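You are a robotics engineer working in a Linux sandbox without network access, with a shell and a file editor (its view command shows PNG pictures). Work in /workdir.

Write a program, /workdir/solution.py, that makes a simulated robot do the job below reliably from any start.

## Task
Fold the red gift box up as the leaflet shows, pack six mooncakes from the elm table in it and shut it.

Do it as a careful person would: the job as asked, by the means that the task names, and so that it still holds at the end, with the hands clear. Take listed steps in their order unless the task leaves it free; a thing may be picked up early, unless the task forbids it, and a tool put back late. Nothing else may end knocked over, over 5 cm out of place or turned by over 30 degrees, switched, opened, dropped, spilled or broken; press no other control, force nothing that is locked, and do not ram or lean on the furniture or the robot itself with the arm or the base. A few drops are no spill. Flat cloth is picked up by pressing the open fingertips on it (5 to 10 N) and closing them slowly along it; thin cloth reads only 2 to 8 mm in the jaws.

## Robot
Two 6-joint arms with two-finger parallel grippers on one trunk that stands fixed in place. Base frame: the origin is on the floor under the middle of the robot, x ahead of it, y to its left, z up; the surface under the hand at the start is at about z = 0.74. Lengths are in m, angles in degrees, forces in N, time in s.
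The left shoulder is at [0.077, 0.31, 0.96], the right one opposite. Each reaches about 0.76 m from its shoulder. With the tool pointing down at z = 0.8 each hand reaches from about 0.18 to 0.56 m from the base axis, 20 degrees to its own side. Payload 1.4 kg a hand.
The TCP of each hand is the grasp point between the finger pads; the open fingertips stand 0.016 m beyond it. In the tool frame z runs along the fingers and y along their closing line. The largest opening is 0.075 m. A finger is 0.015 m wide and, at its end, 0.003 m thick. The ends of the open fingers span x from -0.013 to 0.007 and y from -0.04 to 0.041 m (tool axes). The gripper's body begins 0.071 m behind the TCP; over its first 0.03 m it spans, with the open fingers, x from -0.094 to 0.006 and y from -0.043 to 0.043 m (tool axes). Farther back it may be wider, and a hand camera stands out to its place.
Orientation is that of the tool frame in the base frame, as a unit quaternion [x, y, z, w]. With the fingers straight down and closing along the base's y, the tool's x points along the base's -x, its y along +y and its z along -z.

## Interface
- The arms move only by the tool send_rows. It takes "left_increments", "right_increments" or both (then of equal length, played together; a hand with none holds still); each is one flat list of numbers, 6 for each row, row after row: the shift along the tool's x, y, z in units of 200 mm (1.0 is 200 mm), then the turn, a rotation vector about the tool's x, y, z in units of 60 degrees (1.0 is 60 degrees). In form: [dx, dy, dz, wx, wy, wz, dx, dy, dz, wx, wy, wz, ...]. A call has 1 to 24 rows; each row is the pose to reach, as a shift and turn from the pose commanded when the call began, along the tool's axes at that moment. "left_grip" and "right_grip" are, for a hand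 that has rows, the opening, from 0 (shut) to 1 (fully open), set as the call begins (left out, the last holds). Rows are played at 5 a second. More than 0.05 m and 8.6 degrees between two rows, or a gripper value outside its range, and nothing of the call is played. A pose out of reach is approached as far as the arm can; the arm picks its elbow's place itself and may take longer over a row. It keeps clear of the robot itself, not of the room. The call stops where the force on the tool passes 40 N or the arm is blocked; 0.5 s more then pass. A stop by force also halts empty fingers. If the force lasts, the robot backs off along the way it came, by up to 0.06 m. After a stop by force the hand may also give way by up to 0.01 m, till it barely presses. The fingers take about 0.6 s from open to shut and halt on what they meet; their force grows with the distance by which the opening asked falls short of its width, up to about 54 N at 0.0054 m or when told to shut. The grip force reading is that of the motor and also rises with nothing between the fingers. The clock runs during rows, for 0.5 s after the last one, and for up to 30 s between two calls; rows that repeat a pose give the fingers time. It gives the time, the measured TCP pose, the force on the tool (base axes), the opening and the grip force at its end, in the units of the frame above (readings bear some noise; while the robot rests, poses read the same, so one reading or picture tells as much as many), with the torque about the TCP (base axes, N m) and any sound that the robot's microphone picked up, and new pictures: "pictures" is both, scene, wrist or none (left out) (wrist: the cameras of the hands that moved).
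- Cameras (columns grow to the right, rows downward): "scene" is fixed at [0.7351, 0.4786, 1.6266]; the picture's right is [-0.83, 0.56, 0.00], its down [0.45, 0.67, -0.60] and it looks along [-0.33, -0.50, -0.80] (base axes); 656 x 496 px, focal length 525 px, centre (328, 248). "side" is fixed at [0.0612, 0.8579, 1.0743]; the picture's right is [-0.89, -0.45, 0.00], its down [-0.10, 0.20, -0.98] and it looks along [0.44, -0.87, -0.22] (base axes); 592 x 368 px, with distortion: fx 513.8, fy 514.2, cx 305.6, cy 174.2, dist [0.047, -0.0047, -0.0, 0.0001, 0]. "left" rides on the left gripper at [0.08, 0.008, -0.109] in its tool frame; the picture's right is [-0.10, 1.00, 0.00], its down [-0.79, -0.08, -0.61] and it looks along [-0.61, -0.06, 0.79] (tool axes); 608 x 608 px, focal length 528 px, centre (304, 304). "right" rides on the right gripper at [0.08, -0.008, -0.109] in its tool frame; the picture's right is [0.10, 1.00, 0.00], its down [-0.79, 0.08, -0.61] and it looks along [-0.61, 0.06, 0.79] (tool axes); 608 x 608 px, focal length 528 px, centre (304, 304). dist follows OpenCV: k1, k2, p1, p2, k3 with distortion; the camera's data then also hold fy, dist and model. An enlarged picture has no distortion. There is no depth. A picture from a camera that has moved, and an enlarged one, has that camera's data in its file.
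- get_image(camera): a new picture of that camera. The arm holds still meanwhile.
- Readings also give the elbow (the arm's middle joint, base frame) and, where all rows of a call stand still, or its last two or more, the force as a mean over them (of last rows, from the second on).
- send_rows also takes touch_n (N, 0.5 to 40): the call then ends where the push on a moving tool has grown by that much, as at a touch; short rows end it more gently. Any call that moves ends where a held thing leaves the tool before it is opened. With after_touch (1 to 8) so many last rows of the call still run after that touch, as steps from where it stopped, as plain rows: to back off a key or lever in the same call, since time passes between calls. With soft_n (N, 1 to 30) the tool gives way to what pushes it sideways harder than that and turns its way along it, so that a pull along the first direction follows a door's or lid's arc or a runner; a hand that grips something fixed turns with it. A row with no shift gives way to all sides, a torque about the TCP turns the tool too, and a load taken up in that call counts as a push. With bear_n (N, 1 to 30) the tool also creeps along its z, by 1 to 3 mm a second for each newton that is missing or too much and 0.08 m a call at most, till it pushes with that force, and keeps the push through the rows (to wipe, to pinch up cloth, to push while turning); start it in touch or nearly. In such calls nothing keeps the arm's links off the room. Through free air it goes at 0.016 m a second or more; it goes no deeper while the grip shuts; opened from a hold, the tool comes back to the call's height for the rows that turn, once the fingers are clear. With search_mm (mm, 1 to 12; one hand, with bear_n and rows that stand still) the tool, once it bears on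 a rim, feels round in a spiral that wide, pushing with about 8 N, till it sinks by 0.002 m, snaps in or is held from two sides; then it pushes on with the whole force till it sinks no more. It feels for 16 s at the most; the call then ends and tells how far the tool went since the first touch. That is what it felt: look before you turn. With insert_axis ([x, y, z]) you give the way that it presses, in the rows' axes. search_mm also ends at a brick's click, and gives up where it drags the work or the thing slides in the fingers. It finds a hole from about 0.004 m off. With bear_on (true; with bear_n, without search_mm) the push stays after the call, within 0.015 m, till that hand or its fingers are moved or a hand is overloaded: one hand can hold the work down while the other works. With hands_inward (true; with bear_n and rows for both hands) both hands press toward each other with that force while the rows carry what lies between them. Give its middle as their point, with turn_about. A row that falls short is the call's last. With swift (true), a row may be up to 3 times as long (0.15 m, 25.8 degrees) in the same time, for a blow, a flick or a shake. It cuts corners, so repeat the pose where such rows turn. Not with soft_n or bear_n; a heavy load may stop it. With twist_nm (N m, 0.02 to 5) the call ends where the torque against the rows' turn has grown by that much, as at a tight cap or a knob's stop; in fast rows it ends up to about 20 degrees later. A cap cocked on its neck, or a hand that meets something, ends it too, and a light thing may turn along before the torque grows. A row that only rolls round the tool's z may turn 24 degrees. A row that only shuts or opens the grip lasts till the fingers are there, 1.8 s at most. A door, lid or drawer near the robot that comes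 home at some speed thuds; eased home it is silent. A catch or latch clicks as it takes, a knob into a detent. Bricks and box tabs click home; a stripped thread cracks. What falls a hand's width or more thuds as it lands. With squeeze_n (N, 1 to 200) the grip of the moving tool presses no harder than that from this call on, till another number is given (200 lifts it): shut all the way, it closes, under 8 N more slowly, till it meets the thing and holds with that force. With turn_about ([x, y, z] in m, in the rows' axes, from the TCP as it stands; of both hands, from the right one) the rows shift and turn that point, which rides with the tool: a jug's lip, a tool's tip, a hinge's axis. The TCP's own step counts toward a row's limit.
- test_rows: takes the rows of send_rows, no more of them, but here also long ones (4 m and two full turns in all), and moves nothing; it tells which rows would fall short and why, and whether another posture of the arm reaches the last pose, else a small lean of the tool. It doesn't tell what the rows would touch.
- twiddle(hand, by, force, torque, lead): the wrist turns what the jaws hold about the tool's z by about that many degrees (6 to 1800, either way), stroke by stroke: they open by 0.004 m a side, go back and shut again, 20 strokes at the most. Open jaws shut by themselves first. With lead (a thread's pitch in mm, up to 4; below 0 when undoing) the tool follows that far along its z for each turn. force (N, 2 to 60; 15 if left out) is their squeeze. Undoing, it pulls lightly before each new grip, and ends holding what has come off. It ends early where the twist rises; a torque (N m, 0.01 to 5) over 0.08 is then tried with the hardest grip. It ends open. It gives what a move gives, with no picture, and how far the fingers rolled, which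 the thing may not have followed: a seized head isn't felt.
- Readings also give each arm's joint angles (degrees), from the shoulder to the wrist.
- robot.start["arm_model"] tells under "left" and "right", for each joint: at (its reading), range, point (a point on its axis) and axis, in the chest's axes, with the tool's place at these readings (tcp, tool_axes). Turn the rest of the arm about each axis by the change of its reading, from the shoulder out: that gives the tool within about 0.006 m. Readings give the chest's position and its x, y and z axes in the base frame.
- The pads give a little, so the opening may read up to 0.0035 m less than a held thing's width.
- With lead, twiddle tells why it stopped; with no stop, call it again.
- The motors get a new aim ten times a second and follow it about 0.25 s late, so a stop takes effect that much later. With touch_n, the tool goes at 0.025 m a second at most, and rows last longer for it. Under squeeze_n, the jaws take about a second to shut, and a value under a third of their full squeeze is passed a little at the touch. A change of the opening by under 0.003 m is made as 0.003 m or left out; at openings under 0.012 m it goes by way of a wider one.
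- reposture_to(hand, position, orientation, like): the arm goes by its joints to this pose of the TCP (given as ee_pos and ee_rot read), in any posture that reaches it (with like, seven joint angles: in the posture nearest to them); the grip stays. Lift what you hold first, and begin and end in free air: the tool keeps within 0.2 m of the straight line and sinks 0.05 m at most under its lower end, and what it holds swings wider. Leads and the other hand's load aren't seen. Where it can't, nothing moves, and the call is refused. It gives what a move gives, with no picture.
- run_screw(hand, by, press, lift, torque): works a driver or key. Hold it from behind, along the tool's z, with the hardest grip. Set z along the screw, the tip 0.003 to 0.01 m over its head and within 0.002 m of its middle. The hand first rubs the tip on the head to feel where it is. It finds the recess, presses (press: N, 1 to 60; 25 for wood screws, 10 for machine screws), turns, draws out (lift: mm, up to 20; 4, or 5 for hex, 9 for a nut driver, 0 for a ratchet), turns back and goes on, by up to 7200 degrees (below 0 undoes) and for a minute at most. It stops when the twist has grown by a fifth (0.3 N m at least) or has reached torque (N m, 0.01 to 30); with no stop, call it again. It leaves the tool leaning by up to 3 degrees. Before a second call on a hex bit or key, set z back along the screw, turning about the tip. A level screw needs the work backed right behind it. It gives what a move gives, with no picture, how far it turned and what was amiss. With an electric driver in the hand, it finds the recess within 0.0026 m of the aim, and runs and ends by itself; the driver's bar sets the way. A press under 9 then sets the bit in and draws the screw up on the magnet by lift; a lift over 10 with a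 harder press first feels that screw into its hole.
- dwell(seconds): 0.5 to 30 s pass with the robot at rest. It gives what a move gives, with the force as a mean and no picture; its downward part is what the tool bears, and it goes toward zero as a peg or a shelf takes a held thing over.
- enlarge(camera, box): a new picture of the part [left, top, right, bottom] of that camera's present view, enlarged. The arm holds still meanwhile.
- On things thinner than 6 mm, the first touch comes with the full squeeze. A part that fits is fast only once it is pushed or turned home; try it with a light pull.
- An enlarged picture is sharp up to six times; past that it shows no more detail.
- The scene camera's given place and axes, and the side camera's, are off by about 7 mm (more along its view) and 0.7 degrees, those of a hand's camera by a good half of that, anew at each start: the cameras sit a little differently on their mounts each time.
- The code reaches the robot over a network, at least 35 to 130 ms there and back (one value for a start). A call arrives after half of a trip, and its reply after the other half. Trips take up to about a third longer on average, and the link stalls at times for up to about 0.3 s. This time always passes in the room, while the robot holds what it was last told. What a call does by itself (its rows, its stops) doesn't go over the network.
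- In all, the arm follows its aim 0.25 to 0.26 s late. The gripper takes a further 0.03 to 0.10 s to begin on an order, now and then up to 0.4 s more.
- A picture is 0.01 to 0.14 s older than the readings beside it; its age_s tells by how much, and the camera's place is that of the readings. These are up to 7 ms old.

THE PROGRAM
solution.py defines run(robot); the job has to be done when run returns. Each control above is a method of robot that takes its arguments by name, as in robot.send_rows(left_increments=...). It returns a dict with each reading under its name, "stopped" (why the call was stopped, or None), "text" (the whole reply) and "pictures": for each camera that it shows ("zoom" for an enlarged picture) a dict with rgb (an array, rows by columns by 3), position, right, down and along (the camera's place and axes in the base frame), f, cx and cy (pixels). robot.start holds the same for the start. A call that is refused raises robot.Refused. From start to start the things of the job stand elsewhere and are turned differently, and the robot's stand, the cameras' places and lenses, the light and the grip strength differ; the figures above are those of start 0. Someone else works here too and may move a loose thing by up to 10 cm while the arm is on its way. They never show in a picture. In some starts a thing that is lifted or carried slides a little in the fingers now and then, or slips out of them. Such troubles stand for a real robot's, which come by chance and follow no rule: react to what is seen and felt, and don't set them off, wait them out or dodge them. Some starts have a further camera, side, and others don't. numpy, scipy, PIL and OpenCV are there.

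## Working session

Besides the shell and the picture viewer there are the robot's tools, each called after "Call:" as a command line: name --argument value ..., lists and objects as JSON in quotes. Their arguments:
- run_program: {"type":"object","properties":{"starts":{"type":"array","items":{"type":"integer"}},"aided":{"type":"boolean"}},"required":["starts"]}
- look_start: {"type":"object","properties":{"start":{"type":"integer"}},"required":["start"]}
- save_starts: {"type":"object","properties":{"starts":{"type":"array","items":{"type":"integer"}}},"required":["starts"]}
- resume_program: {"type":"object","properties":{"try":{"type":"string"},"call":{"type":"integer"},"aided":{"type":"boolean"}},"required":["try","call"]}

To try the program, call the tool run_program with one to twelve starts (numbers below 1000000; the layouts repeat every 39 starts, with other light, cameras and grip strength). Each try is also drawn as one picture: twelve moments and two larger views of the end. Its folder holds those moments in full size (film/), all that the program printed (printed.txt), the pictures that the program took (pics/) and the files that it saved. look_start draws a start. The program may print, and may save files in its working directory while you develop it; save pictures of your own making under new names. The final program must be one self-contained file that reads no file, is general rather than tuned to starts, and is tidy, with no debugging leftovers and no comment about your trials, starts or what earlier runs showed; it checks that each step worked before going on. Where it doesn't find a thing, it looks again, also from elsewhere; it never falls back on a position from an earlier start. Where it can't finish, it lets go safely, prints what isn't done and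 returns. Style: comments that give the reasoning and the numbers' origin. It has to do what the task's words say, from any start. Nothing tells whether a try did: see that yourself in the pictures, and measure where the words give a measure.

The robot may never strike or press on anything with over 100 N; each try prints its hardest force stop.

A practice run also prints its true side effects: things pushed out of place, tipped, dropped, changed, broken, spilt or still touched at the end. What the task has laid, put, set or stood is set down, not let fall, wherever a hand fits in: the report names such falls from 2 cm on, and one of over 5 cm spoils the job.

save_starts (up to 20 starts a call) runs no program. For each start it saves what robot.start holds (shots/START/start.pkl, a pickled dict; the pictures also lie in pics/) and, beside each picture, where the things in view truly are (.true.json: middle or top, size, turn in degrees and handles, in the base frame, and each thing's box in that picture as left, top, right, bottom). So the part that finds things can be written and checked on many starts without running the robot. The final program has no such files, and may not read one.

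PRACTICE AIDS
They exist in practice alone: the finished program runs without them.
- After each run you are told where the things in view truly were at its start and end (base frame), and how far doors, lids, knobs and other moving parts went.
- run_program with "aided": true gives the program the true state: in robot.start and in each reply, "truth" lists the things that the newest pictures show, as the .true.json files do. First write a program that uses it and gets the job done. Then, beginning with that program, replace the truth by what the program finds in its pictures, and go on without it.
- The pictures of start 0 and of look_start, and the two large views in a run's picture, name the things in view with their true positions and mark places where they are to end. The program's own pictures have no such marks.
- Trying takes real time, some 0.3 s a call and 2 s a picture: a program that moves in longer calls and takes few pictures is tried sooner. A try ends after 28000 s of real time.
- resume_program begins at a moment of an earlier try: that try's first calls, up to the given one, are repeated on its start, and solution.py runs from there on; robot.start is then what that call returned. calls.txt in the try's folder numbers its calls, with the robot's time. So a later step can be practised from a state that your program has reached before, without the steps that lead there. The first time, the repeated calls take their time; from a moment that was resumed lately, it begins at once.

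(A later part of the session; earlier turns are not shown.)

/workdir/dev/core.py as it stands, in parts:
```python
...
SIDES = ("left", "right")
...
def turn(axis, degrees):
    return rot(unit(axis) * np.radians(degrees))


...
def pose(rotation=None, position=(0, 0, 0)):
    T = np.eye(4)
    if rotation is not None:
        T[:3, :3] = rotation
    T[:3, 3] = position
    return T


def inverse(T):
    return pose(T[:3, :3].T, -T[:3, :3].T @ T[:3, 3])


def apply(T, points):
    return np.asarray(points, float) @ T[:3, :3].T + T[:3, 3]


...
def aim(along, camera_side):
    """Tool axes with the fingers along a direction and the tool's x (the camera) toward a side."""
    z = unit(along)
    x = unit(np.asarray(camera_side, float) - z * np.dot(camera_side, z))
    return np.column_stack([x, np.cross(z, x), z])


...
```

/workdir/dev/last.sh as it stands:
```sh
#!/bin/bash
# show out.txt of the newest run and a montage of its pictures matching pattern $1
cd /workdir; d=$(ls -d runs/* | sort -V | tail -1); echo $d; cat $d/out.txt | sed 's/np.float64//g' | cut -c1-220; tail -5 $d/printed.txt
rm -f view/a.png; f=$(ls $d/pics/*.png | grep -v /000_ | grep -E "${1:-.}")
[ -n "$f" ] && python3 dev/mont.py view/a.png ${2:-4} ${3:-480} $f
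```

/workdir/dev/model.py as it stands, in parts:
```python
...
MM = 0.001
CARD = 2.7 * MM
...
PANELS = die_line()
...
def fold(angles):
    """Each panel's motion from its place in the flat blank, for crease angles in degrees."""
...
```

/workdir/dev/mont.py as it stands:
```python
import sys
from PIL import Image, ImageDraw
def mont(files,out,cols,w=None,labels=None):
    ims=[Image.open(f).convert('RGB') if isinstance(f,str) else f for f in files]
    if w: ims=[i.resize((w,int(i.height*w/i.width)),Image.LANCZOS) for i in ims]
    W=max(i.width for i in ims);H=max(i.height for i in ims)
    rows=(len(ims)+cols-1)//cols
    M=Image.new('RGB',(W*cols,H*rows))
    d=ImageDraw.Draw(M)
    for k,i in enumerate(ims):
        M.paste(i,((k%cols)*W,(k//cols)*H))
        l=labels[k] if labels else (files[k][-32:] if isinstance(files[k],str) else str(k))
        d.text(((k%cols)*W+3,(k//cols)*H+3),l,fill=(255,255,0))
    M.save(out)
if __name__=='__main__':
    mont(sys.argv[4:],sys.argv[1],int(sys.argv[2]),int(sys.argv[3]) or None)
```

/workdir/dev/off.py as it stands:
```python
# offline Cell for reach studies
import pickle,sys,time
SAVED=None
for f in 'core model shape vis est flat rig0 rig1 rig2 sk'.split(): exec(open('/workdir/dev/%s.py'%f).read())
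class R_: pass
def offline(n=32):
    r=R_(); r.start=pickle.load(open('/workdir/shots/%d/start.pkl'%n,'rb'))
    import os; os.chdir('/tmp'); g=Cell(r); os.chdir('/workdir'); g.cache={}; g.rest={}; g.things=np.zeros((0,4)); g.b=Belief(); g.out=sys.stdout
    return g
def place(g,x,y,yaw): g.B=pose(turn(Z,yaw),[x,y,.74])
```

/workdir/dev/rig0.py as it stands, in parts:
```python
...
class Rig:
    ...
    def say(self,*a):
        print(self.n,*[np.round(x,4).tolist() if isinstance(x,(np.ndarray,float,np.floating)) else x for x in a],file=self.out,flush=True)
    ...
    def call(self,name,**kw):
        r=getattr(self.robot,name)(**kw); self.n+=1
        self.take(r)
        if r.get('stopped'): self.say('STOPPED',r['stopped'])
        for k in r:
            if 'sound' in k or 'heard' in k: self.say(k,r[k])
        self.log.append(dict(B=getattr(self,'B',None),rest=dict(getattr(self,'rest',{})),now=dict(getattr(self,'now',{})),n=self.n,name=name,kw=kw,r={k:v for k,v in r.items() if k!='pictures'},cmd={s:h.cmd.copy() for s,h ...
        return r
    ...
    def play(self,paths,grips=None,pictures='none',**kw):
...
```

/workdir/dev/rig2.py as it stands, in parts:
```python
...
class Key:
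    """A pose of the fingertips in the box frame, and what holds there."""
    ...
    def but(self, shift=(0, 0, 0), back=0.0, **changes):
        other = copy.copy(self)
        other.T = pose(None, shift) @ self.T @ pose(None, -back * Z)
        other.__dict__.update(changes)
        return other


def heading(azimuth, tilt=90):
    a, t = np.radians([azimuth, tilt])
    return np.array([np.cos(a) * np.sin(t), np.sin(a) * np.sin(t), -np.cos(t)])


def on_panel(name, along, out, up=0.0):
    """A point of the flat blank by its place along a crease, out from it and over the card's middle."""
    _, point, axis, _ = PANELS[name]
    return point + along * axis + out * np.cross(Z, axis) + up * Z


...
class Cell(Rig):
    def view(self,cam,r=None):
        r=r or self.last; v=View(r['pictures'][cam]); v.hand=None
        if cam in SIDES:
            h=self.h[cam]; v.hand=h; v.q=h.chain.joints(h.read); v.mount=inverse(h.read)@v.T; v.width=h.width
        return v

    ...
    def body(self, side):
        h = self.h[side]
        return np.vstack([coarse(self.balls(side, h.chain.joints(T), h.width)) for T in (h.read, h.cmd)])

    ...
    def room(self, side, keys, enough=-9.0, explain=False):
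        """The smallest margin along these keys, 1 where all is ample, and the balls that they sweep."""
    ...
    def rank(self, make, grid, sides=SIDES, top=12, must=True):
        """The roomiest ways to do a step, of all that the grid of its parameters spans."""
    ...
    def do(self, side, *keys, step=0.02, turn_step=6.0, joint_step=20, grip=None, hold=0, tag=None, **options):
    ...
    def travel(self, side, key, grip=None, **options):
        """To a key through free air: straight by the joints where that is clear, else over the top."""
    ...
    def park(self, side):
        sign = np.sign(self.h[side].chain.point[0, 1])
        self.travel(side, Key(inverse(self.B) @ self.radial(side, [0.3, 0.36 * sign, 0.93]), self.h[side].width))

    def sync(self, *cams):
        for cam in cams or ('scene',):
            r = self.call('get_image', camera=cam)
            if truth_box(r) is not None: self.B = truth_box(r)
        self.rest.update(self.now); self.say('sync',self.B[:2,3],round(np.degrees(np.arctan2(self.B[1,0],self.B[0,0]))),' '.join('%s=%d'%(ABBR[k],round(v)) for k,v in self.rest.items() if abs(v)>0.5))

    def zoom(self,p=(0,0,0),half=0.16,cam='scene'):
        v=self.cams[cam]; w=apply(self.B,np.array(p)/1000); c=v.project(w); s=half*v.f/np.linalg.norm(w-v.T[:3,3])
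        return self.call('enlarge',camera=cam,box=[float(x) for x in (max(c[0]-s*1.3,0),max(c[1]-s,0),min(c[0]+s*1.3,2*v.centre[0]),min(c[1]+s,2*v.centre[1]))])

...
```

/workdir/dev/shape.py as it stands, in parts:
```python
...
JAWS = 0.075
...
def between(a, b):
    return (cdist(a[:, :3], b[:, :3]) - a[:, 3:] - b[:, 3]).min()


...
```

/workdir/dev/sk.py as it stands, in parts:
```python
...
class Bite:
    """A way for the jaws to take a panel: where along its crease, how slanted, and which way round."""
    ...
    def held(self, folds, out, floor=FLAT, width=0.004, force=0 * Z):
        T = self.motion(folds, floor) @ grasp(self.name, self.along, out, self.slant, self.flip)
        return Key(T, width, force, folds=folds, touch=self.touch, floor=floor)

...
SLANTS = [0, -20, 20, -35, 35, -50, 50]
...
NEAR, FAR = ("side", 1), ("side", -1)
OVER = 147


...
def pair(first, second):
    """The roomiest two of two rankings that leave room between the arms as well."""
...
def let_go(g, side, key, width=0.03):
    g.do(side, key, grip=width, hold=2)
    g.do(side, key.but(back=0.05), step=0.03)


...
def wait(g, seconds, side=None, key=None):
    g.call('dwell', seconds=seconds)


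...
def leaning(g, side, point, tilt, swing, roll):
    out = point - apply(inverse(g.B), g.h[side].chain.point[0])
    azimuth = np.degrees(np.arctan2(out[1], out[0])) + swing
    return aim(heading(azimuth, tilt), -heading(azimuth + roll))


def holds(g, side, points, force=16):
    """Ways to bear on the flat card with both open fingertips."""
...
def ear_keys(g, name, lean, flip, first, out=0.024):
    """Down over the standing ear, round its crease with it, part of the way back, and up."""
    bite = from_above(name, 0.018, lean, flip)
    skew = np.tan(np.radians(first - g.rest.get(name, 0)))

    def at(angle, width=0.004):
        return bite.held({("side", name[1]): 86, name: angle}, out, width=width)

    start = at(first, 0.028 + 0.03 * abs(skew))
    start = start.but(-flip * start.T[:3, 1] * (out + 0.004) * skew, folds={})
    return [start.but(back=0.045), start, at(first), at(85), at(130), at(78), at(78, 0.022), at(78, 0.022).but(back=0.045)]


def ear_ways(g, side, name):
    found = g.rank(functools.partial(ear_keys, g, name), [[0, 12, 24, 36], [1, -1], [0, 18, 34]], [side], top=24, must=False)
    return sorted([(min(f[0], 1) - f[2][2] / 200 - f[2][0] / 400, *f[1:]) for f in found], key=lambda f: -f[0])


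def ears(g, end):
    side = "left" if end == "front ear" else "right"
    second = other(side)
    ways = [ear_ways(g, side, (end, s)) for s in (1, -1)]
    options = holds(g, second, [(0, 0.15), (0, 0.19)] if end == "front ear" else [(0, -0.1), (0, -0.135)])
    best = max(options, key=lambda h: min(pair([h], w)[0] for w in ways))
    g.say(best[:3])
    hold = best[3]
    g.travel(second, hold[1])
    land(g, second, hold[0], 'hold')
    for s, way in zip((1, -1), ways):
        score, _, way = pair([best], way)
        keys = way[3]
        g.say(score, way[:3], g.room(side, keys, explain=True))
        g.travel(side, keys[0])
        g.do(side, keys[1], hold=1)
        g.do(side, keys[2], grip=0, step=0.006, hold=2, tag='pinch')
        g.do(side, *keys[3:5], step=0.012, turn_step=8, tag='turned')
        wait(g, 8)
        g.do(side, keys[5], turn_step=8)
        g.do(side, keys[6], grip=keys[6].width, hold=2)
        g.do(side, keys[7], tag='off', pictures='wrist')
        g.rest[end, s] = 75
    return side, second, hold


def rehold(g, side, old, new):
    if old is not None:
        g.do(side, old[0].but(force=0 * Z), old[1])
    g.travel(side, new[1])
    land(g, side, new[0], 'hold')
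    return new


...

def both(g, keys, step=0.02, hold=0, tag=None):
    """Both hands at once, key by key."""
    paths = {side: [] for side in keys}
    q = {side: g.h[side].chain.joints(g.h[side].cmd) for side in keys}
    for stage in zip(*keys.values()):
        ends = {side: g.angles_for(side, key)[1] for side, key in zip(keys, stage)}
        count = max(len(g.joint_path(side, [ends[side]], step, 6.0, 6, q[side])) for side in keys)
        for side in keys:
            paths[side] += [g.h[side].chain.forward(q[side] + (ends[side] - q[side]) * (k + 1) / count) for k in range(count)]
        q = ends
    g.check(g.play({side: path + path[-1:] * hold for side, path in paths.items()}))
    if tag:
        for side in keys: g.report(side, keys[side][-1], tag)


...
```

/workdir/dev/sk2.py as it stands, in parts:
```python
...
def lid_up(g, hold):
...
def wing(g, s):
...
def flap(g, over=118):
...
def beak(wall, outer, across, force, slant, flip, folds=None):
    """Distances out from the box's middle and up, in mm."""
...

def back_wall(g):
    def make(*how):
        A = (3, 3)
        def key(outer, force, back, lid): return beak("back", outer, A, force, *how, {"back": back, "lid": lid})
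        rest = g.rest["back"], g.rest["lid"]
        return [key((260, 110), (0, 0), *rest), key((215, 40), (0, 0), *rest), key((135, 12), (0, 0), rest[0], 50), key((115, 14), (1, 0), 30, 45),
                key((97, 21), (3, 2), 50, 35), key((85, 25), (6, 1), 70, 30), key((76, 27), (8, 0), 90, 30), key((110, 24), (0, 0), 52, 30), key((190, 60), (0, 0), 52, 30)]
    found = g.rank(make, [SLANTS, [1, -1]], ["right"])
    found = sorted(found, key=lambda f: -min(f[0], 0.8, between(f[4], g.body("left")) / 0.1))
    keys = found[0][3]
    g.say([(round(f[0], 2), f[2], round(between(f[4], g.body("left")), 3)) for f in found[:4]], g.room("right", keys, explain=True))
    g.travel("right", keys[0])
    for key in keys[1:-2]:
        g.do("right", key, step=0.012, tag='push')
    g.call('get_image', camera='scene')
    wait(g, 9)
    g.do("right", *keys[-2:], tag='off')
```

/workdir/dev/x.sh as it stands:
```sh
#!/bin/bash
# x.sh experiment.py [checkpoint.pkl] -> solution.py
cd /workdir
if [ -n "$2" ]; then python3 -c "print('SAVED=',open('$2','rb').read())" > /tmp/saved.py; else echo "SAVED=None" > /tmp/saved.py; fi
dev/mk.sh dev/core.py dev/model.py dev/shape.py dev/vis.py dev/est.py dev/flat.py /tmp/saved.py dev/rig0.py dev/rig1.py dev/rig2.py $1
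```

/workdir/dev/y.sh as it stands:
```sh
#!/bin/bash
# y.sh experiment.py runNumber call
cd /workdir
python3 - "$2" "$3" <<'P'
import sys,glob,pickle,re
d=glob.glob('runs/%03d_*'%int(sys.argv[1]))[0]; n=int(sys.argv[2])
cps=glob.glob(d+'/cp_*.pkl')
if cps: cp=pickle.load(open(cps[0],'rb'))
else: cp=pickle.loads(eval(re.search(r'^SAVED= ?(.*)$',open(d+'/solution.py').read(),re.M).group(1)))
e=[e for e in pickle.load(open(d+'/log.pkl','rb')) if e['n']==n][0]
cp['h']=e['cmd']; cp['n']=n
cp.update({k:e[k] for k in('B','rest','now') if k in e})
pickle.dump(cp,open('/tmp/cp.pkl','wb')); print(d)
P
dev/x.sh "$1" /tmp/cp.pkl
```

```bash
cd /workdir; dev/last.sh 'scene|zoom' 3 520
```

```text
runs/076_start32
182 sync [0.428, 0.059] 157 rbe=76 rs=89 rfe=90 fw=89 wt=80 iw=98 lfe=90 ls=91 llw=1 lbe=75
182 [((0.82), 'right', [14, -0.04, -30, 1]), ((0.81), 'right', [22, -0.04, -30, 1]), ((0.37), 'right', [14, 0, -30, 1]), ((0.36), 'right', [22, 0, -30, 1])] ((0.74), ('joints', 2))
182 0.5759 ((0.8178833516517252), 'right', [14, -0.04, -30, 1]) (1.2, 'left', [(0, 0.02), 30, -60, 0])
184 hold l err [7, -3, -4] F [0, 0, -25] w 60 0 box [0, 0] 0 (0, 0) fw=89 iw=98 lbe=75 ls=91 rbe=76 rs=89 wt=80
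186 landed r err [-1, -3, 1] F [0, -1, -6] w 70 0 box [0, 0] 0 (0, 0) fw=89 iw=98 ls=91 rs=89 wt=80
187 touch r err [-1, 5, 0] F [0, -6, -5] w 70 2 box [0, 0] 0 (0, 0) fw=89 iw=98 ls=91 rs=89 wt=80
188 lift r err [-1, -2, -9] F [0, -3, 6] w 61 2 box [0, -1] 0 (0, 0) bw=1 fw=89 iw=98 ls=91 lid=1 rs=89 wt=80
189 lift r err [-3, -4, -6] F [6, -1, 12] w 61 2 box [0, -1] 0 (0, 0) bw=3 fw=89 iw=98 ls=91 lid=3 rs=89 wt=80
190 lift r err [-3, -4, -4] F [4, -2, 9] w 45 2 box [0, -1] 0 (0, 0) bw=5 fw=89 iw=98 ls=91 lid=5 rs=89 wt=80
191 lift r err [-3, -5, -4] F [4, -2, 6] w 30 2 box [0, -1] 0 (0, 0) bw=13 fw=89 iw=98 ls=90 lf=2 rbe=76 rs=89 wt=80
192 lift r err [6, -4, -12] F [2, 1, 4] w 19 1 box [0, -1] 0 (0, 0) bw=14 fw=89 iw=98 ls=90 lf=2 rbe=76 rs=89 wt=80
193 lift r err [4, -6, -5] F [1, 0, 1] w 19 0 box [0, -1] 0 (0, 0) bw=11 fw=89 iw=98 ls=90 lf=2 rbe=76 rs=89 wt=80
194 pinch r err [4, -6, -6] F [1, 1, 3] w 2 60 box [0, -1] 0 (0, 0) bw=11 fw=89 iw=98 ls=90 lid=44 lf=19 rs=89 wt=80
195 upright r err [2, 7, -11] F [1, 0, 15] w 2 60 box [0, -1] 0 (3, 2) bw=26 fw=89 iw=99 lbe=78 rbe=78 rs=88 wt=80
197 eased r err [-1, -4, -6] F [5, 7, 9] w 2 60 box [-1, 1] 1 (0, 0) bw=27 fw=89 iw=99 lbe=80 rbe=80 rs=88 wt=79
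200 sync [0.429, 0.058] 158 rbe=79 lid=44 bw=24 rs=88 lf=2 rfe=90 fw=89 wt=79 iw=99 lfe=90 ls=88 llw=1 lbe=80
200 [((-0.61), [80, 1, 0, 14.0], (0.052)), ((-0.61), [80, 1, 0, 24.0], (0.052)), ((-0.61), [80, 1, 0, 34.0], (0.016)), ((-0.61), [80, 1, 25, 14.0], (0.052))] ((-0.56), ('flap', 4))
202 round r err [-1, -3, -3] F [0, 1, 1] w 30 0 box [0, 0] 0 (0, 0) bw=24 fw=89 iw=99 llw=1 ls=88 rbe=79 rs=88 wt=79
203 pinch r err [-1, -3, -5] F [0, 1, 2] w 0 46 box [0, 0] 0 (0, 0) bw=24 fw=89 iw=99 llw=1 ls=88 rbe=79 rs=88 wt=79
204 turned r err [0, -3, -6] F [2, 2, 5] w 0 46 box [0, 0] 0 (0, 0) bw=24 fw=89 iw=99 llw=1 lid=25 lf=2 rs=88 wt=79
206 eased r err [1, -3, -4] F [0, 1, 2] w 0 46 box [0, -1] 0 (0, 0) bw=24 fw=89 iw=99 llw=1 ls=88 rbe=79 rs=88 wt=79
208 off r err [2, -3, -10] F [0, 1, 4] w 22 0 box [0, -1] 0 (0, 0) bw=24 fw=89 iw=99 llw=1 ls=88 rbe=79 rs=88 wt=79
209 sync [0.429, 0.059] 158 rbe=79 lid=25 bw=24 rs=88 lf=2 rfe=90 fw=89 wt=79 iw=99 lfe=90 ls=88 llw=1 lbe=80
209 [((0.45), [65, -1, 50, 23.8], (0.078)), ((0.45), [65, -1, 50, 13.8], (0.08)), ((0.45), [65, -1, 50, 33.8], (0.057)), ((0.69), [45, -1, 50, 13.8], (0.051))] ((0.41), ('flap', 4))
211 round r err [1, -2, -8] F [4, 3, 8] w 45 0 box [0, 0] 0 (0, 0) bw=24 fw=89 iw=99 ls=88 rbe=79 rs=88 wt=79
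212 pinch r err [1, -3, -6] F [3, 3, 6] w 2 60 box [0, 1] 0 (0, 0) bw=20 fw=89 iw=99 ls=88 rbe=76 rlw=49 rs=88 wt=79
213 turned r err [-1, -3, -9] F [-1, 2, 5] w 2 60 box [0, 1] 0 (0, 0) bw=20 fw=89 iw=99 lid=26 lf=2 rlw=143 rs=88 wt=79
215 eased r err [2, -5, -7] F [0, 2, 5] w 2 59 box [0, 1] 0 (0, 0) bw=18 fw=89 iw=99 ls=88 rbe=76 rlw=87 rs=88 wt=79
217 off r err [2, -2, -8] F [0, 2, 5] w 22 0 box [0, 1] 0 (0, 0) bw=18 fw=89 iw=99 ls=88 rbe=76 rlw=86 rs=88 wt=79
218 sync [0.429, 0.058] 158 rlw=86 rbe=76 lid=25 bw=18 rs=88 lf=2 rfe=90 fw=89 wt=79 iw=99 lfe=90 ls=88 llw=1 lbe=80
218 [((0.62), [10, -0.04, -20, 1], (0.061)), ((0.31), [10, 0, -20, 1], (0.05)), ((0.13), [20, -0.04, -35, 1], (0.021)), ((0.13), [10, -0.04, -35, 1], (0.05))] ((0.56), ('joints', 5))
220 round r err [1, -3, -4] F [3, 8, 7] w 30 0 box [0, 0] 0 (0, 0) bw=18 fw=89 iw=99 ls=88 lf=2 rbe=76 rs=88 wt=79
221 pinch r err [0, -3, -4] F [3, 9, 7] w 2 60 box [1, 0] 0 (0, 0) bw=18 fw=89 iw=99 ls=88 rbe=76 rs=88 wt=79
222 turned r err [-2, 1, -7] F [0, 1, 1] w 2 60 box [0, 0] 0 (0, 0) fw=89 iw=99 llw=1 lid=8 lf=119 rs=88 wt=79
224 eased r err [-2, 5, -9] F [1, -2, 4] w 2 60 box [0, 0] 0 (0, 0) bw=17 fw=89 iw=99 lid=26 lf=70 rbe=76 rs=88 wt=79
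227 sync [0.429, 0.058] 158 rlw=86 rbe=76 lid=22 bw=12 rs=88 lf=69 rfe=90 fw=89 wt=79 iw=99 lfe=90 ls=88 llw=1 lbe=80
227 [((-0.16), [0, 1], (0.017)), ((-0.3), [-20, 1], (0.005)), ((-0.6), [-35, 1], (-0.009)), ((-1.08), [20, 1], (0.019))] ((-0.14), ('lid', 2))
229 push r err [-1, -3, -4] F [0, 6, 5] w 4 0 box [0, 0] 0 (0, 0) bw=11 fw=89 iw=99 lid=21 lf=69 rbe=76 rs=88 wt=79
230 push r err [-7, -4, 27] F [0, -12, -14] w 3 0 box [0, -12] 2 (0, 0) fw=89 iw=99 lid=59 lf=70 rbe=76 rs=88 wt=79
231 STOPPED stopped in row 3 (right hand): the force on the tool passed its limit at 40 N (the readings are from after the stop); the commanded pose is now the measured one
231 push r err [-8, 12, 16] F [0, 0, 0] w 4 0 box [2, -14] 4 (1, 0) bw=19 fw=89 iw=99 lbe=76 ls=88 lid=37 rbe=76 wt=79
232 push r err [-9, -1, 6] F [1, -5, -1] w 4 0 box [5, -24] 6 (0, 0) bw=21 fw=89 iw=99 lbe=76 ls=88 lid=44 rbe=77 wt=79
233 push r err [-12, -2, 4] F [2, -7, 0] w 4 0 box [8, -34] 9 (0, 0) bw=23 fw=89 iw=99 lbe=77 ls=88 lid=47 rbe=77 wt=79
234 push r err [-13, -3, 4] F [2, -8, 0] w 4 0 box [11, -40] 11 (0, 0) bw=25 iw=99 lbe=78 ls=88 lid=50 rbe=78 rs=88 wt=79
237 off r err [-3, -3, 0] F [0, 1, 2] w 4 0 box [14, -45] 12 (0, 0) bw=12 iw=99 lbe=76 ls=88 lid=24 lf=70 rbe=76 rlw=86
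237 TIGHT TRAVEL right -0.6708 (0.13, 0)
241 sync [0.433, 0.104] 170 rlw=86 rbe=76 lid=24 bw=12 rs=88 lf=70 rfe=90 fw=89 wt=79 iw=99 lfe=90 ls=88 llw=1 lbe=76
242 real 380 cpu 13
242 checkpoint end call 242
```

View /workdir/view/a.png

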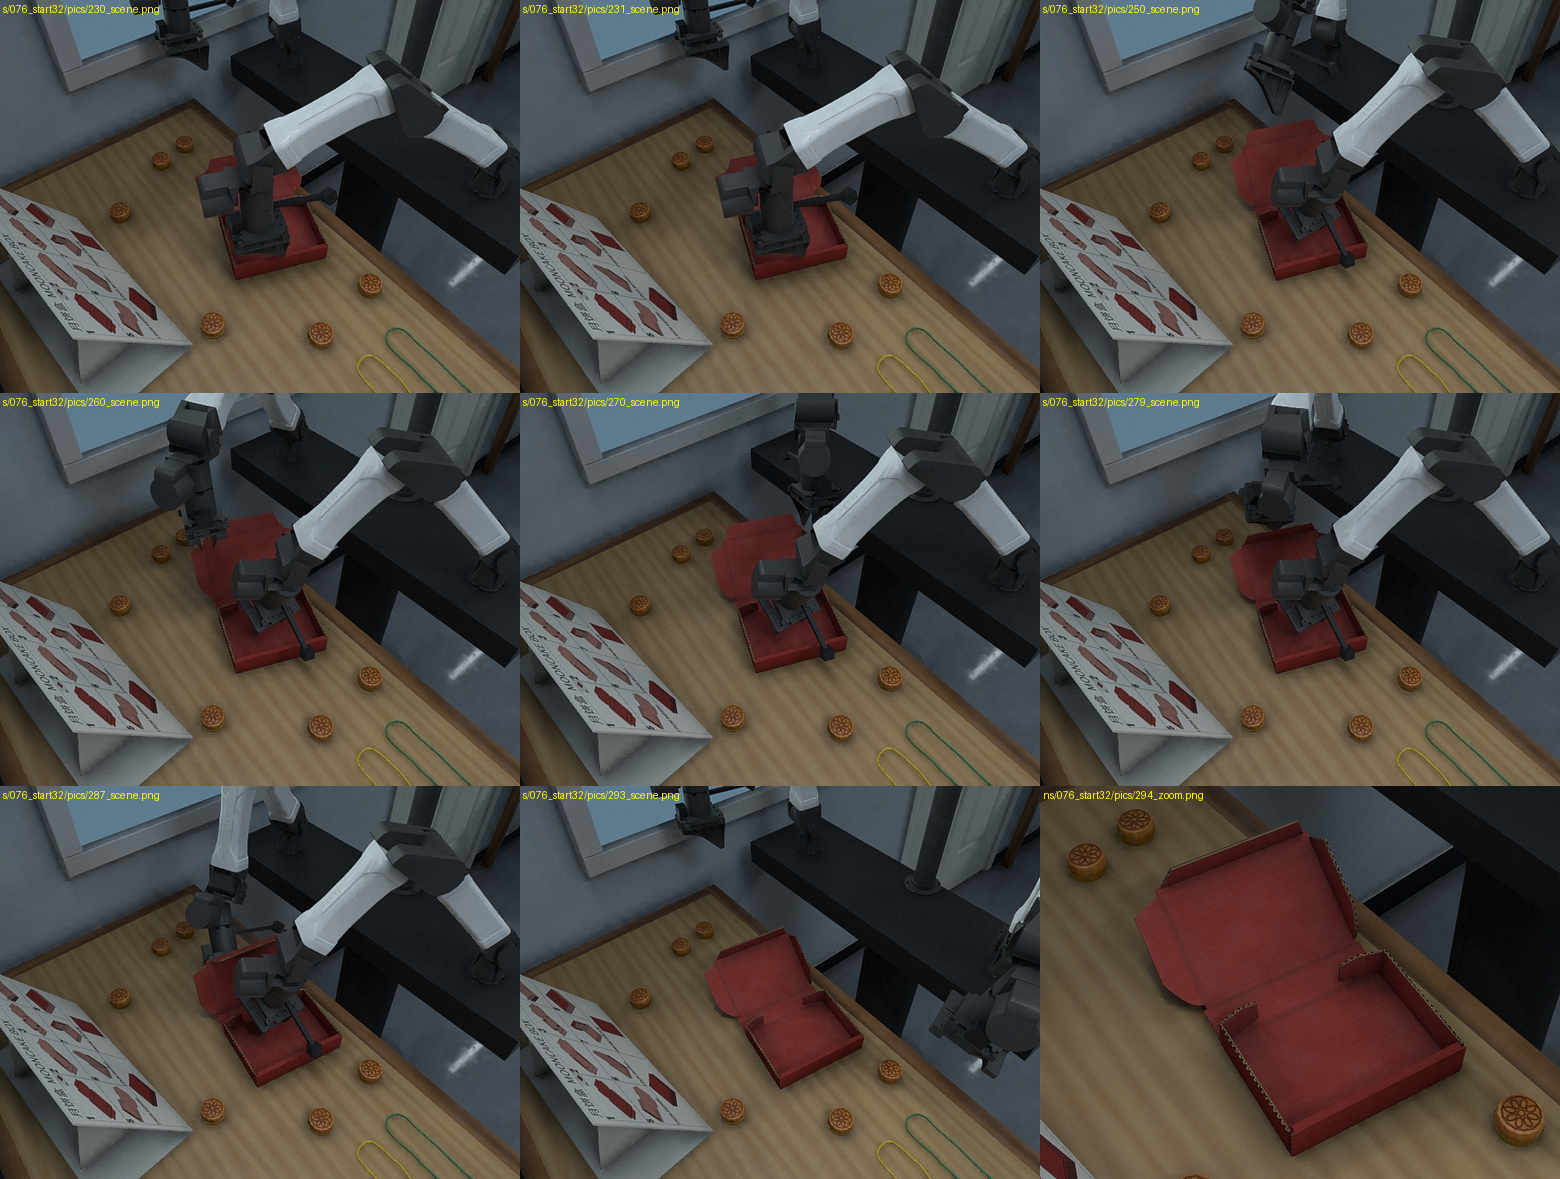

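```bash
cd /workdir
python3 - <<'E'
s=open('dev/sk.py').read()
s=s.replace("at(85), at(130), at(78), at(78, 0.022), at(78, 0.022).but(back=0.045)]","at(90), at(EAR), at(86), at(86, 0.022), at(86, 0.022).but(back=0.045)]")
s=s.replace("[[0, 12, 24, 36], [1, -1], [0, 18, 34]], [side], top=24","[[0, 12, 24, 36], [1, -1], [g.rest.get(name, 0) + d for d in (0, 18, 34)]], [side], top=24")
s=s.replace("OVER = 147","OVER = 147\nEAR = 148")
s=s.replace("g.rest[end, s] = 75","g.rest[end, s] = 85")
open('dev/sk.py','w').write(s)
s=open('dev/sk2.py').read()
s=s[:s.index('def back_wall(g)')]+'''def raise_lid(g):
    def make(along, slant, flip, back, lid):
        name = ("wing", 1); sign = PANELS[name][2][1]
        b = Bite(name, sign * along, -sign * slant, flip)
        def at(back, lid, **k): return b.held({"back": back, "lid": lid, name: 87}, 0.019, **k)
        start = at(g.rest["back"], g.rest["lid"], width=0.024)
        end = at(0.58 * back, 22, width=0.02)
        return [start.but(back=0.045), start, at(40, 25, force=3 * Z), at(back, lid, force=8 * turn(X, back + lid) @ Y), end.but(width=.004), end, end.but(back=0.045)]
    found = g.rank(make, [[0.036, 0.01], [45, 55, 65], [1, -1], [70, 80], [22]], ["right"], top=30)
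    found = sorted(found, key=lambda f: -min(f[0], 0.6, between(f[4], g.body("left")) / 0.13) - f[2][3] / 200)
    keys = found[0][3]
    g.say([(round(f[0], 2), f[2], round(between(f[4], g.body("left")), 3)) for f in found[:4]], g.room("right", keys, explain=True))
    g.travel("right", keys[0])
    g.do("right", keys[1], hold=1, tag='round')
    g.do("right", keys[1], grip=0, hold=2, tag='pinch')
    g.do("right", *keys[2:4], step=0.012, tag='raised', pictures='both')
    wait(g, 9)
    g.do("right", keys[4], tag='eased')
    let_go(g, "right", keys[5], 0.02)
'''
open('dev/sk2.py','w').write(s)
E
cat > dev/e47.py <<'E'
def refold(g):
    side='right'
    ways=[ear_ways(g,side,('back ear',s)) for s in (1,-1)]
    options=holds(g,'left',[(0,-0.03)])
    best=max(options,key=lambda h:min(pair([h],w)[0] for w in ways)); hold=best[3]
    rehold(g,'left',None,hold)
    for s,way in zip((1,-1),ways):
        score,_,way=pair([best],way); keys=way[3]
        g.say(score,way[:3],g.room(side,keys,explain=True))
        g.travel(side,keys[0]); g.do(side,keys[1],hold=1)
        g.do(side,keys[2],grip=0,step=0.006,hold=2,tag='pinch')
        g.do(side,*keys[3:5],step=0.012,turn_step=8,tag='turned',pictures='wrist')
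        wait(g,8)
        g.do(side,keys[5],turn_step=8); g.do(side,keys[6],grip=keys[6].width,hold=2); g.do(side,keys[7],tag='off',pictures='wrist')
    return hold
def work(g):
    g.sync()
    hold=refold(g)
    g.sync('scene','right')
    hold=lid_up(g,hold)
    g.sync('scene','right')
    wing(g,-1)
    g.sync('scene','right')
    wing(g,1)
    g.sync('scene','right')
    flap(g)
    g.sync('scene','right')
    raise_lid(g)
    g.park('right')
    g.do('left', hold[0].but(force=0 * Z), hold[1]); g.park('left')
    g.sync()
    g.zoom((0,50,50),.2)
E
cat > /tmp/s2.py <<'E'
exec(open('/workdir/dev/off.py').read()); exec(open('/workdir/dev/sk2.py').read())
g=offline(32)
base={('side',1):88,('side',-1):88,'front':90,'rim':85,'inner':95,('front ear',1):90,('front ear',-1):90,('back ear',1):76,('back ear',-1):76}
place(g,.428,.059,157); g.rest=dict(base)
for s in (1,-1):
    w=ear_ways(g,'right',('back ear',s)); print([(round(f[0],2),f[2]) for f in w[:4]], g.room('right',w[0][3],explain=True))
g.rest.update({'back':14,'lid':24,'flap':69,('wing',1):86,('wing',-1):86})
class Stop(Exception): pass
def no(*a,**k): raise Stop()
g.travel=no
try: raise_lid(g)
except Stop: pass
E
python3 /tmp/s2.py
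```

```text
[(0.62, [0, 1, 76]), (0.53, [0, 1, 94]), (0.45, [0, 1, 110]), (np.float64(-0.16), [12, 1, 76])] (np.float64(2.14), ('joints', 4))
[(np.float64(-0.19), [12, 1, 76]), (np.float64(-0.28), [12, 1, 94]), (np.float64(-0.36), [12, 1, 110])] (np.float64(0.2), ('joints', 4))
0 NOTHINGTraceback (most recent call last):
  File "/tmp/s2.py", line 11, in <module>
    try: raise_lid(g)
         ~~~~~~~~~^^^
  File "<string>", line 107, in raise_lid
  File "<string>", line 134, in rank
Short
```

```bash
cd /workdir; cat > /tmp/s2.py <<'E'
exec(open('/workdir/dev/off.py').read()); exec(open('/workdir/dev/sk2.py').read())
g=offline(32)
base={('side',1):88,('side',-1):88,'front':90,'rim':85,'inner':95,('front ear',1):90,('front ear',-1):90,('back ear',1):85,('back ear',-1):85}
g.rest=dict(base)
g.rest.update({'back':14,'lid':24,'flap':69,('wing',1):86,('wing',-1):86})
for x,yaw in((.428,157),(.428,180),(.48,180)):
 place(g,x,.059,yaw); print(x,yaw)
 for slant in (25,45,65,75):
  for flip in (1,-1):
    name = ("wing", 1); sign = PANELS[name][2][1]
    b = Bite(name, sign * .02, -sign * slant, flip)
    print(slant,flip,[g.room('right',[b.held({"back": back, "lid": lid, name: 87}, 0.019,width=w)],explain=True) for back,lid,w in((14,24,.024),(40,25,0),(55,25,0),(70,22,0))])
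E
python3 /tmp/s2.py | sed 's/np.float64//g'
```

```text
0.428 157
25 1 [((-3.84), ('joints', 0)), ((-4.49), ('joints', 0)), (-9.0, 'reach'), (-9.0, 'reach')]
25 -1 [((1.8), ('joints', 0)), (-9.0, 'reach'), (-9.0, 'reach'), (-9.0, 'reach')]
45 1 [((-3.34), ('joints', 0)), ((-4.04), ('joints', 0)), ((-4.37), ('joints', 0)), (-9.0, 'reach')]
45 -1 [((1.96), ('joints', 0)), ((-0.3), ('joints', 0)), (-9.0, 'reach'), (-9.0, 'reach')]
65 1 [((-2.95), ('joints', 0)), ((-3.63), ('joints', 0)), ((-3.98), ('joints', 0)), ((-4.23), ('joints', 0))]
65 -1 [((1.08), ('joints', 0)), ((1.33), ('flap', 0)), ((-0.58), ('joints', 0)), (-9.0, 'reach')]
75 1 [((-2.85), ('joints', 0)), ((-3.45), ('joints', 0)), ((-3.8), ('joints', 0)), ((-4.05), ('joints', 0))]
75 -1 [((-0.11), ('flap', 0)), ((0.26), ('flap', 0)), ((0.26), ('flap', 0)), (-9.0, 'reach')]
0.428 180
25 1 [((-0.72), ('joints', 0)), ((-2.51), ('joints', 0)), ((-4.03), ('joints', 0)), (-9.0, 'reach')]
25 -1 [((2.44), ('joints', 0)), ((-1.21), ('joints', 0)), (-9.0, 'reach'), (-9.0, 'reach')]
45 1 [((-0.88), ('flap', 0)), ((-1.46), ('joints', 0)), ((-2.4), ('joints', 0)), (-9.0, 'reach')]
45 -1 [((1.98), ('joints', 0)), ((0.76), ('joints', 0)), ((-1.82), ('joints', 0)), (-9.0, 'reach')]
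65 1 [((-1.36), ('flap', 0)), ((-0.58), ('joints', 0)), ((-1.48), ('joints', 0)), ((-2.18), ('joints', 0))]
65 -1 [((1.46), ('flap', 0)), ((1.34), ('flap', 0)), ((0.56), ('joints', 0)), (-9.0, 'reach')]
75 1 [((-1.23), ('flap', 0)), ((-0.81), ('flap', 0)), ((-1.08), ('joints', 0)), ((-1.77), ('joints', 0))]
75 -1 [((-0.11), ('flap', 0)), ((0.26), ('flap', 0)), ((0.26), ('flap', 0)), ((-0.27), ('joints', 0))]
0.48 180
25 1 [((-0.33), ('joints', 0)), ((-2.1), ('joints', 0)), (-9.0, 'reach'), (-9.0, 'reach')]
25 -1 [((2.09), ('joints', 0)), (-9.0, 'reach'), (-9.0, 'reach'), (-9.0, 'reach')]
45 1 [((-0.88), ('flap', 0)), ((-1.04), ('joints', 0)), ((-1.99), ('joints', 0)), (-9.0, 'reach')]
45 -1 [((2.47), ('joints', 0)), ((0.28), ('joints', 0)), (-9.0, 'reach'), (-9.0, 'reach')]
65 1 [((-1.36), ('flap', 0)), ((-0.5), ('flap', 0)), ((-1.06), ('joints', 0)), ((-1.77), ('joints', 0))]
65 -1 [((1.46), ('flap', 0)), ((1.34), ('flap', 0)), ((-0.05), ('joints', 0)), (-9.0, 'reach')]
75 1 [((-1.23), ('flap', 0)), ((-0.81), ('flap', 0)), ((-0.81), ('flap', 0)), ((-1.35), ('joints', 0))]
75 -1 [((-0.11), ('flap', 0)), ((0.26), ('flap', 0)), ((0.26), ('flap', 0)), (-9.0, 'reach')]
```

```bash
cd /workdir; python3 - <<'E'
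s=open('dev/sk2.py').read()
s=s[:s.index('def raise_lid(g)')]+'''def outside(name, out, folds, off=0.0):
    """Out and up, in mm, of a point on a panel's outer face."""
    return apply(fold(folds)[name], on_panel(name, 0, out * MM, -CARD / 2 - off * MM))[1:] / MM


def sweep_keys(g, slant, flip):
    def key(point, tilt, force, back, lid):
        across = 2 * np.array([np.cos(np.radians(tilt)), np.sin(np.radians(tilt))])
        return beak("back", point, across, force, slant, flip, {"back": back, "lid": lid})
    def on(back, lid, d, tilt, force=(0, 0), off=1):
        return key(outside("lid", d, {"back": back, "lid": lid}, off), tilt, force, back, lid)
    b, l = g.rest["back"], g.rest["lid"]
    return [on(b, l, 175, 55, off=25), on(b, l, 112, 55, off=22), on(max(b, 30), max(l, 40), 108, 55), on(max(b, 45), 55, 85, 52, (1, 0)),
            on(58, 52, 40, 50, (3, 0)), key((87, 31), 48, (6, 0), 72, 35), key((76, 28), 45, (7, 0), 90, 30)]


def stand_lid(g, hold):
    found = g.rank(functools.partial(sweep_keys, g), [SLANTS, [1, -1]], ["right"])
    found = sorted(found, key=lambda f: -min(f[0], 0.8, between(f[4], g.body("left")) / 0.1))
    keys = found[0][3]
    g.say([(round(f[0], 2), f[2], round(between(f[4], g.body("left")), 3)) for f in found[:4]], g.room("right", keys, explain=True))
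    g.travel("right", keys[0], grip=0)
    g.do("right", keys[1], tag='under')
    for key in keys[2:]:
        both(g, {"right": [key], "left": [hold.but(force=hold.force - 0.7 * key.force)]}, 0.012, tag='push')
    g.call('get_image', camera='scene')
    wait(g, 9)
    both(g, {"right": [key.but(0.03 * Y, force=0 * Z), key.but(0.03 * Y, back=0.08, force=0 * Z)], "left": [hold, hold]}, tag='off')


def pack(g, cakes):
    spots = [np.array([x, y, 0]) * MM for x in (-55, 0, 55) for y in (31, -23)]
    placed = []
    while cakes:
        spot = spots.pop(0)
        best = None
        for n, cake in enumerate(cakes):
            at = apply(inverse(g.B), [cake[0], cake[1], 0.74])
            side = "left" if cake[1] > 0 else "right"
            def hand(point, tilt, R): return Key(pose(R, point + Z * (0.014 - 0.006 * np.cos(np.radians(tilt))) + R[:, 2] * 0.006), 0.066, touch=("floor",))
            for tilt in (0, 15, 30, 40, 48):
                g.things = np.array([[*c, 0.026] for k, c in enumerate(cakes) if k != n] + placed).reshape(-1, 4)
                def pick(swing, roll):
                    k = hand(at, tilt, leaning(g, side, at, tilt, swing, roll if tilt == 0 else 0))
                    return [k, k.but(0.05 * Z)]
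                def put(azimuth):
                    k = hand(spot + CARD * Z, tilt, aim(heading(azimuth, tilt), -heading(azimuth))).but(width=0.054)
                    return [k, k.but(0.06 * Z)]
                a = g.rank(pick, [[0, -25, 25], [0, -50, 50] if tilt == 0 else [0]], [side], top=1, must=False)
                g.things = np.zeros((0, 4))
                b = g.rank(put, [[45, 135, -45, -135]], [side], top=1, must=False)
                if a and b:
                    score = min(a[0][0], b[0][0], 0.6) - tilt / 300 * (1 if spot[0] > -0.01 else -0.3)
                    if best is None or score > best[0]: best = score, n, side, tilt, a[0], b[0]
        score, n, side, tilt, a, b = best
        g.say('cake', cakes[n], spot, score, side, tilt, a[:3], b[:3])
        cakes.pop(n); g.things = np.array([[*c, 0.026] for c in cakes] + placed).reshape(-1, 4)
        g.travel(side, a[3][1], squeeze_n=200)
        g.do(side, a[3][0], hold=1, tag='round')
        g.do(side, a[3][0], grip=0, squeeze_n=4, hold=6, tag='held', pictures='wrist')
        g.do(side, a[3][1])
        g.travel(side, b[3][1], grip=0, pictures='wrist')
        g.do(side, b[3][0].but(0.003 * Z), step=0.01, hold=1, tag='down')
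        g.do(side, b[3][0].but(0.003 * Z), grip=0.056, hold=2, tag='open')
        g.do(side, b[3][1], pictures='wrist')
        g.say([(apply(inverse(g.B), t['centre']) * 1000).round().tolist() for t in g.last['truth'] if t['name'] == 'mooncake'])
        placed.append([*apply(g.B, spot + 0.015 * Z), 0.024])
        g.park(side)
    g.things = np.zeros((0, 4))
    for side in SIDES: g.play({side: [g.h[side].cmd]}, squeeze_n=200)


def shut_lid(g):
    def folds(theta, flap=70): return {"back": 90, "lid": 90 - theta, "flap": flap}

    def pusher(*how):
        def key(theta, force):
            B = np.array([76, 26]); A = outside("lid", 52, folds(theta))
            return beak("back", B, (B[0] - A[0], A[1] - B[1]), force, *how, folds(theta))
        return sweep_keys(g, *how) + [key(45, (4, -1)), key(28, (0, -3)), key(26, (7, -3)), key(14, (7, -4)), key(10, (7, -4)), key(0, (2, -12))]

    def tucker(*how):
        def key(theta, flap, force):
            L, U = outside("flap", 21, folds(theta, flap)), outside("lid", 116, folds(theta))
            return beak("front", (-L[0], L[1]), U - L, force, *how, folds(theta, flap))
        clamp = beak("front", (76, 28), (24, 0), (0, 0), *how).but(0.007 * -Y)
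        return [clamp.but(0.04 * Z), clamp, key(26, 72, (0, 0)).but(back=0.04), key(26, 72, (0, -1)), key(24, 108, (7, -1)), key(14, 108, (7, -2)), key(10, 108, (7, -4)),
                key(9, 92, (0, -2)).but(-0.014 * Y), key(9, 92, (0, 0)).but(-0.014 * Y, back=0.05)]

    score, a, b = pair(g.rank(tucker, [SLANTS[:5], [1, -1]], ["left"]), g.rank(pusher, [SLANTS, [1, -1]], ["right"]))
    L, R = a[3], b[3]
    g.say(score, a[:3], b[:3], g.room('left', L, explain=True), g.room('right', R, explain=True))
    g.travel("left", L[0])
    g.do("left", L[1], hold=1)
    g.do("left", L[1], grip=0, squeeze_n=30, hold=4, tag='clamp')
    g.travel("right", R[0], grip=0)
    g.do("right", R[1], tag='under')
    for key in R[2:7]:
        both(g, {"right": [key], "left": [L[1].but(force=-key.force - 3 * Z)]}, 0.012, tag='push')
    wait(g, 4)
    both(g, {"right": [R[7].but(force=-2 * Y)], "left": [L[1]]}, 0.012, grips={"right": R[7].width}, tag='beak')
    g.do("left", L[1], grip=0.024, squeeze_n=200, hold=2)
    g.do("left", L[0], L[2].but(-0.03 * Y), grip=L[2].width, tag='ready', pictures='both')
    g.do("right", R[8], grip=R[8].width, step=0.008, tag='lower', pictures='both')
    g.do("left", L[2], L[3], step=0.01, tag='vee', pictures='both')
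    for l, r in zip(L[4:8], R[9:13]):
        both(g, {"right": [r], "left": [l]}, 0.008, 1, grips={"right": r.width, "left": l.width}, tag='tuck')
        g.call('get_image', camera='left')
    g.do("left", L[8], tag='away', pictures='both')
    top = beak("front", (62, 44), (25, 0), (0, -12), *a[2], folds(0, 90))
    g.do("left", top.but(0.04 * Z, force=0 * Z), grip=0.025)
    g.do("left", top.but(force=0 * Z), top, step=0.008, tag='home', pictures='both')
    g.do("right", R[12].but(force=0 * Z), R[12].but(back=0.06, force=0 * Z), tag='off')
    g.park("right")
    wait(g, 8)
    g.do("left", top.but(force=0 * Z), top.but(0.06 * Z, force=0 * Z), step=0.01, tag='off', pictures='both')
    g.park("left")
'''
open('dev/sk2.py','w').write(s)
s=open('dev/sk.py').read()
s=s.replace("def both(g, keys, step=0.02, hold=0, tag=None):","def both(g, keys, step=0.02, hold=0, tag=None, grips={}):")
s=s.replace("for side, path in paths.items()}))","for side, path in paths.items()}, {s: w / JAWS for s, w in grips.items()}))")
open('dev/sk.py','w').write(s)
s=open('dev/e47.py').read()
s=s.replace("    raise_lid(g)\n","    stand_lid(g,hold[0])\n")
open('dev/e47.py','w').write(s)
E
cat > /tmp/s2.py <<'E'
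exec(open('/workdir/dev/off.py').read()); exec(open('/workdir/dev/sk2.py').read())
g=offline(32)
base={('side',1):88,('side',-1):88,'front':90,'rim':85,'inner':95,('front ear',1):90,('front ear',-1):90,('back ear',1):85,('back ear',-1):85}
g.rest=dict(base)
class Stop(Exception): pass
def no(*a,**k): raise Stop()
g.travel=no
for x,yaw in((.428,157),(.428,180),(.46,170)):
  place(g,x,.059,yaw); print(x,yaw)
  for b,l in((14,24),(52,28)):
    g.rest.update({'back':b,'lid':l,'flap':69,('wing',1):86,('wing',-1):86})
    for f in (lambda g:stand_lid(g,None),shut_lid):
        try: f(g)
        except (Stop,Short): pass
E
python3 /tmp/s2.py | sed 's/np.float64//g'; dev/y.sh "dev/sk.py dev/sk2.py dev/e47.py" 74 181
```

```text
0.428 157
0 [((0.74), [0, 1], (0.384)), ((0.28), [20, 1], (0.431)), ((-0.19), [-20, 1], (0.341)), ((-0.75), [35, 1], (0.444))] ((0.67), ('joints', 1))
0 0.2784 ((1.1667473949177316), 'left', [35, -1]) ((0.278442326227224), 'right', [20, 1]) ((1.67), ('joints', 1)) ((0.25), (('wing', -1), 2))
0 [((1.11), [20, 1], (0.427)), ((1.11), [0, 1], (0.379)), ((0.5), [-20, 1], (0.333)), ((0.19), [-35, 1], (0.306))] ((1.09), (('side', -1), 6))
0 0.2896 ((1.1667473949177316), 'left', [35, -1]) ((1.1085669814679058), 'right', [20, 1]) ((1.67), ('joints', 1)) ((1.09), (('side', -1), 6))
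0.428 180
0 [((1.2), [0, 1], (0.449)), ((1.15), [-20, 1], (0.414)), ((0.89), [-35, 1], (0.391)), ((0.37), [-50, 1], (0.369))] ((1.99), (('wing', -1), 2))
0 0.2196 ((1.1750170922043737), 'left', [0, -1]) ((0.3675231352584152), 'right', [-50, 1]) ((1.75), ('joints', 2)) ((0.33), ('joints', 0))
0 [(1.2, [0, 1], (0.449)), ((1.16), [-20, 1], (0.41)), ((1.03), [-35, 1], (0.381)), ((0.53), [-50, 1], (0.357))] ((2.14), ('joints', 0))
0 0.2196 ((1.1750170922043737), 'left', [0, -1]) ((0.5309254277075499), 'right', [-50, 1]) ((1.75), ('joints', 2)) ((0.48), ('joints', 1))
0.46 170
0 [((1.2), [0, 1], (0.437)), ((1.11), [-20, 1], (0.398)), ((0.51), [-35, 1], (0.373)), ((0.28), [20, 1], (0.478))] ((1.99), (('wing', -1), 2))
0 0.1679 ((1.1406285888270977), 'left', [35, -1]) ((1.1985824452876448), 'right', [0, 1]) ((1.41), ('joints', 8)) ((1.99), (('wing', -1), 2))
0 [(1.2, [0, 1], (0.437)), ((1.13), [-20, 1], (0.392)), ((0.88), [-35, 1], (0.363)), ((0.51), [20, 1], (0.471))] ((2.29), ('joints', 1))
0 0.1679 ((1.1406285888270977), 'left', [35, -1]) (1.2, 'right', [0, 1]) ((1.41), ('joints', 8)) ((2.15), ('joints', 12))
runs/074_start32
```

Call:
resume_program --try "074_start32" --call 181 --aided true

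```text
start 32: the program ran to its end; ended at 452 s after 8 calls; force stops 0; side effects: cake box right back ear is still touched; cake box roll is still touched; cake box right side is still touched; picture: runs/077_start32/film.png
truly, at the start (base frame, m): red gift box middle [0.422, 0.037, 0.741], turned -179.0 degrees; mooncake middle [0.487, -0.297, 0.753], turned -10.0 degrees; red gift box inside top [0.422, 0.035, 0.743], turned -179.0 degrees; mooncake middle [0.638, -0.2, 0.753], turned 44.0 degrees; mooncake middle [0.501, 0.286, 0.753], turned -73.0 degrees; mooncake middle [0.642, 0.145, 0.753], turned 20.0 degrees; mooncake middle [0.407, -0.313, 0.753], turned -39.0 degrees; mooncake middle [0.353, 0.274, 0.753], turned -104.0 degrees; red gift box right lid wing middle [0.317, -0.152, 0.741], turned to 0.0 degrees (shut 90.0, open 0.0); red gift box right back ear middle [0.306, -0.059, 0.741], turned to 0.0 degrees (shut 90.0, open 0.0); red gift box lid middle [0.425, -0.147, 0.741], turned to 0.0 degrees (shut 90.0, open 0.0); red gift box back wall middle [0.423, -0.058, 0.741], turned to -0.0 degrees (shut 90.0, open 0.0); red gift box right side middle [0.305, 0.035, 0.741], turned to 0.0 degrees (shut 90.0, open 0.0); red gift box lid flap middle [0.426, -0.233, 0.741], turned to 0.0 degrees (shut 90.0, open 0.0); green lead middle [0.393, 0.445, 0.742]; wide green plug middle [0.372, 0.559, 0.744], turned -107.0 degrees
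truly, at the end (base frame, m): red gift box middle [0.448, 0.056, 0.743], turned 159.0 degrees; mooncake middle [0.487, -0.297, 0.753], turned -10.0 degrees; red gift box inside top [0.448, 0.055, 0.745], turned 159.0 degrees; mooncake middle [0.646, -0.211, 0.753], turned 39.0 degrees; mooncake middle [0.501, 0.286, 0.753], turned -73.0 degrees; mooncake middle [0.642, 0.145, 0.753], turned 20.0 degrees; mooncake middle [0.407, -0.313, 0.753], turned -39.0 degrees; mooncake middle [0.353, 0.274, 0.753], turned -104.0 degrees; red gift box right back ear middle [0.356, 0.021, 0.765], turned to 99.5 degrees (shut 90.0, open 0.0); red gift box wall top middle [0.474, 0.123, 0.782], turned to 95.0 degrees (shut 90.0, open 0.0); red gift box inner wall middle [0.473, 0.119, 0.762], turned to 84.3 degrees (shut 90.0, open 0.0); red gift box front wall middle [0.476, 0.126, 0.762], turned to 89.4 degrees (shut 90.0, open 0.0); red gift box right side middle [0.359, 0.092, 0.764], turned to 89.5 degrees (shut 90.0, open 0.0); red gift box back wall middle [0.414, -0.032, 0.745], turned to -0.6 degrees (shut 90.0, open 0.0); red gift box left side middle [0.538, 0.022, 0.764], turned to 90.6 degrees (shut 90.0, open 0.0); red gift box right lid wing middle [0.281, -0.079, 0.747], turned to 0.2 degrees (shut 90.0, open 0.0)
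truly, parts that move: red gift box right lid wing turns from 90 (shut) to 0 (open) degrees: 0 at the start, 0 to 0.2 on the way, 0.2 at the end; red gift box right back ear turns from 90 (shut) to 0 (open) degrees: 0 at the start, 0 to 99.5 on the way, 99.5 at the end; red gift box lid turns from 90 (shut) to 0 (open) degrees: 0 at the start, 0 to 0 on the way, 0 at the end; red gift box back wall turns from 90 (shut) to 0 (open) degrees: -0 at the start, -0.6 to -0 on the way, -0.6 at the end; red gift box right side turns from 90 (shut) to 0 (open) degrees: 0 at the start, 0 to 89.8 on the way, 89.5 at the end; red gift box lid flap turns from 90 (shut) to 0 (open) degrees: 0 at the start, 0 to 0 on the way, 0 at the end; red gift box wall top turns from 90 (shut) to 0 (open) degrees: 80.3 at the start, 80.3 to 95.1 on the way, 95 at the end; red gift box inner wall turns from 90 (shut) to 0 (open) degrees: 98.5 at the start, 84.3 to 98.5 on the way, 84.3 at the end
```

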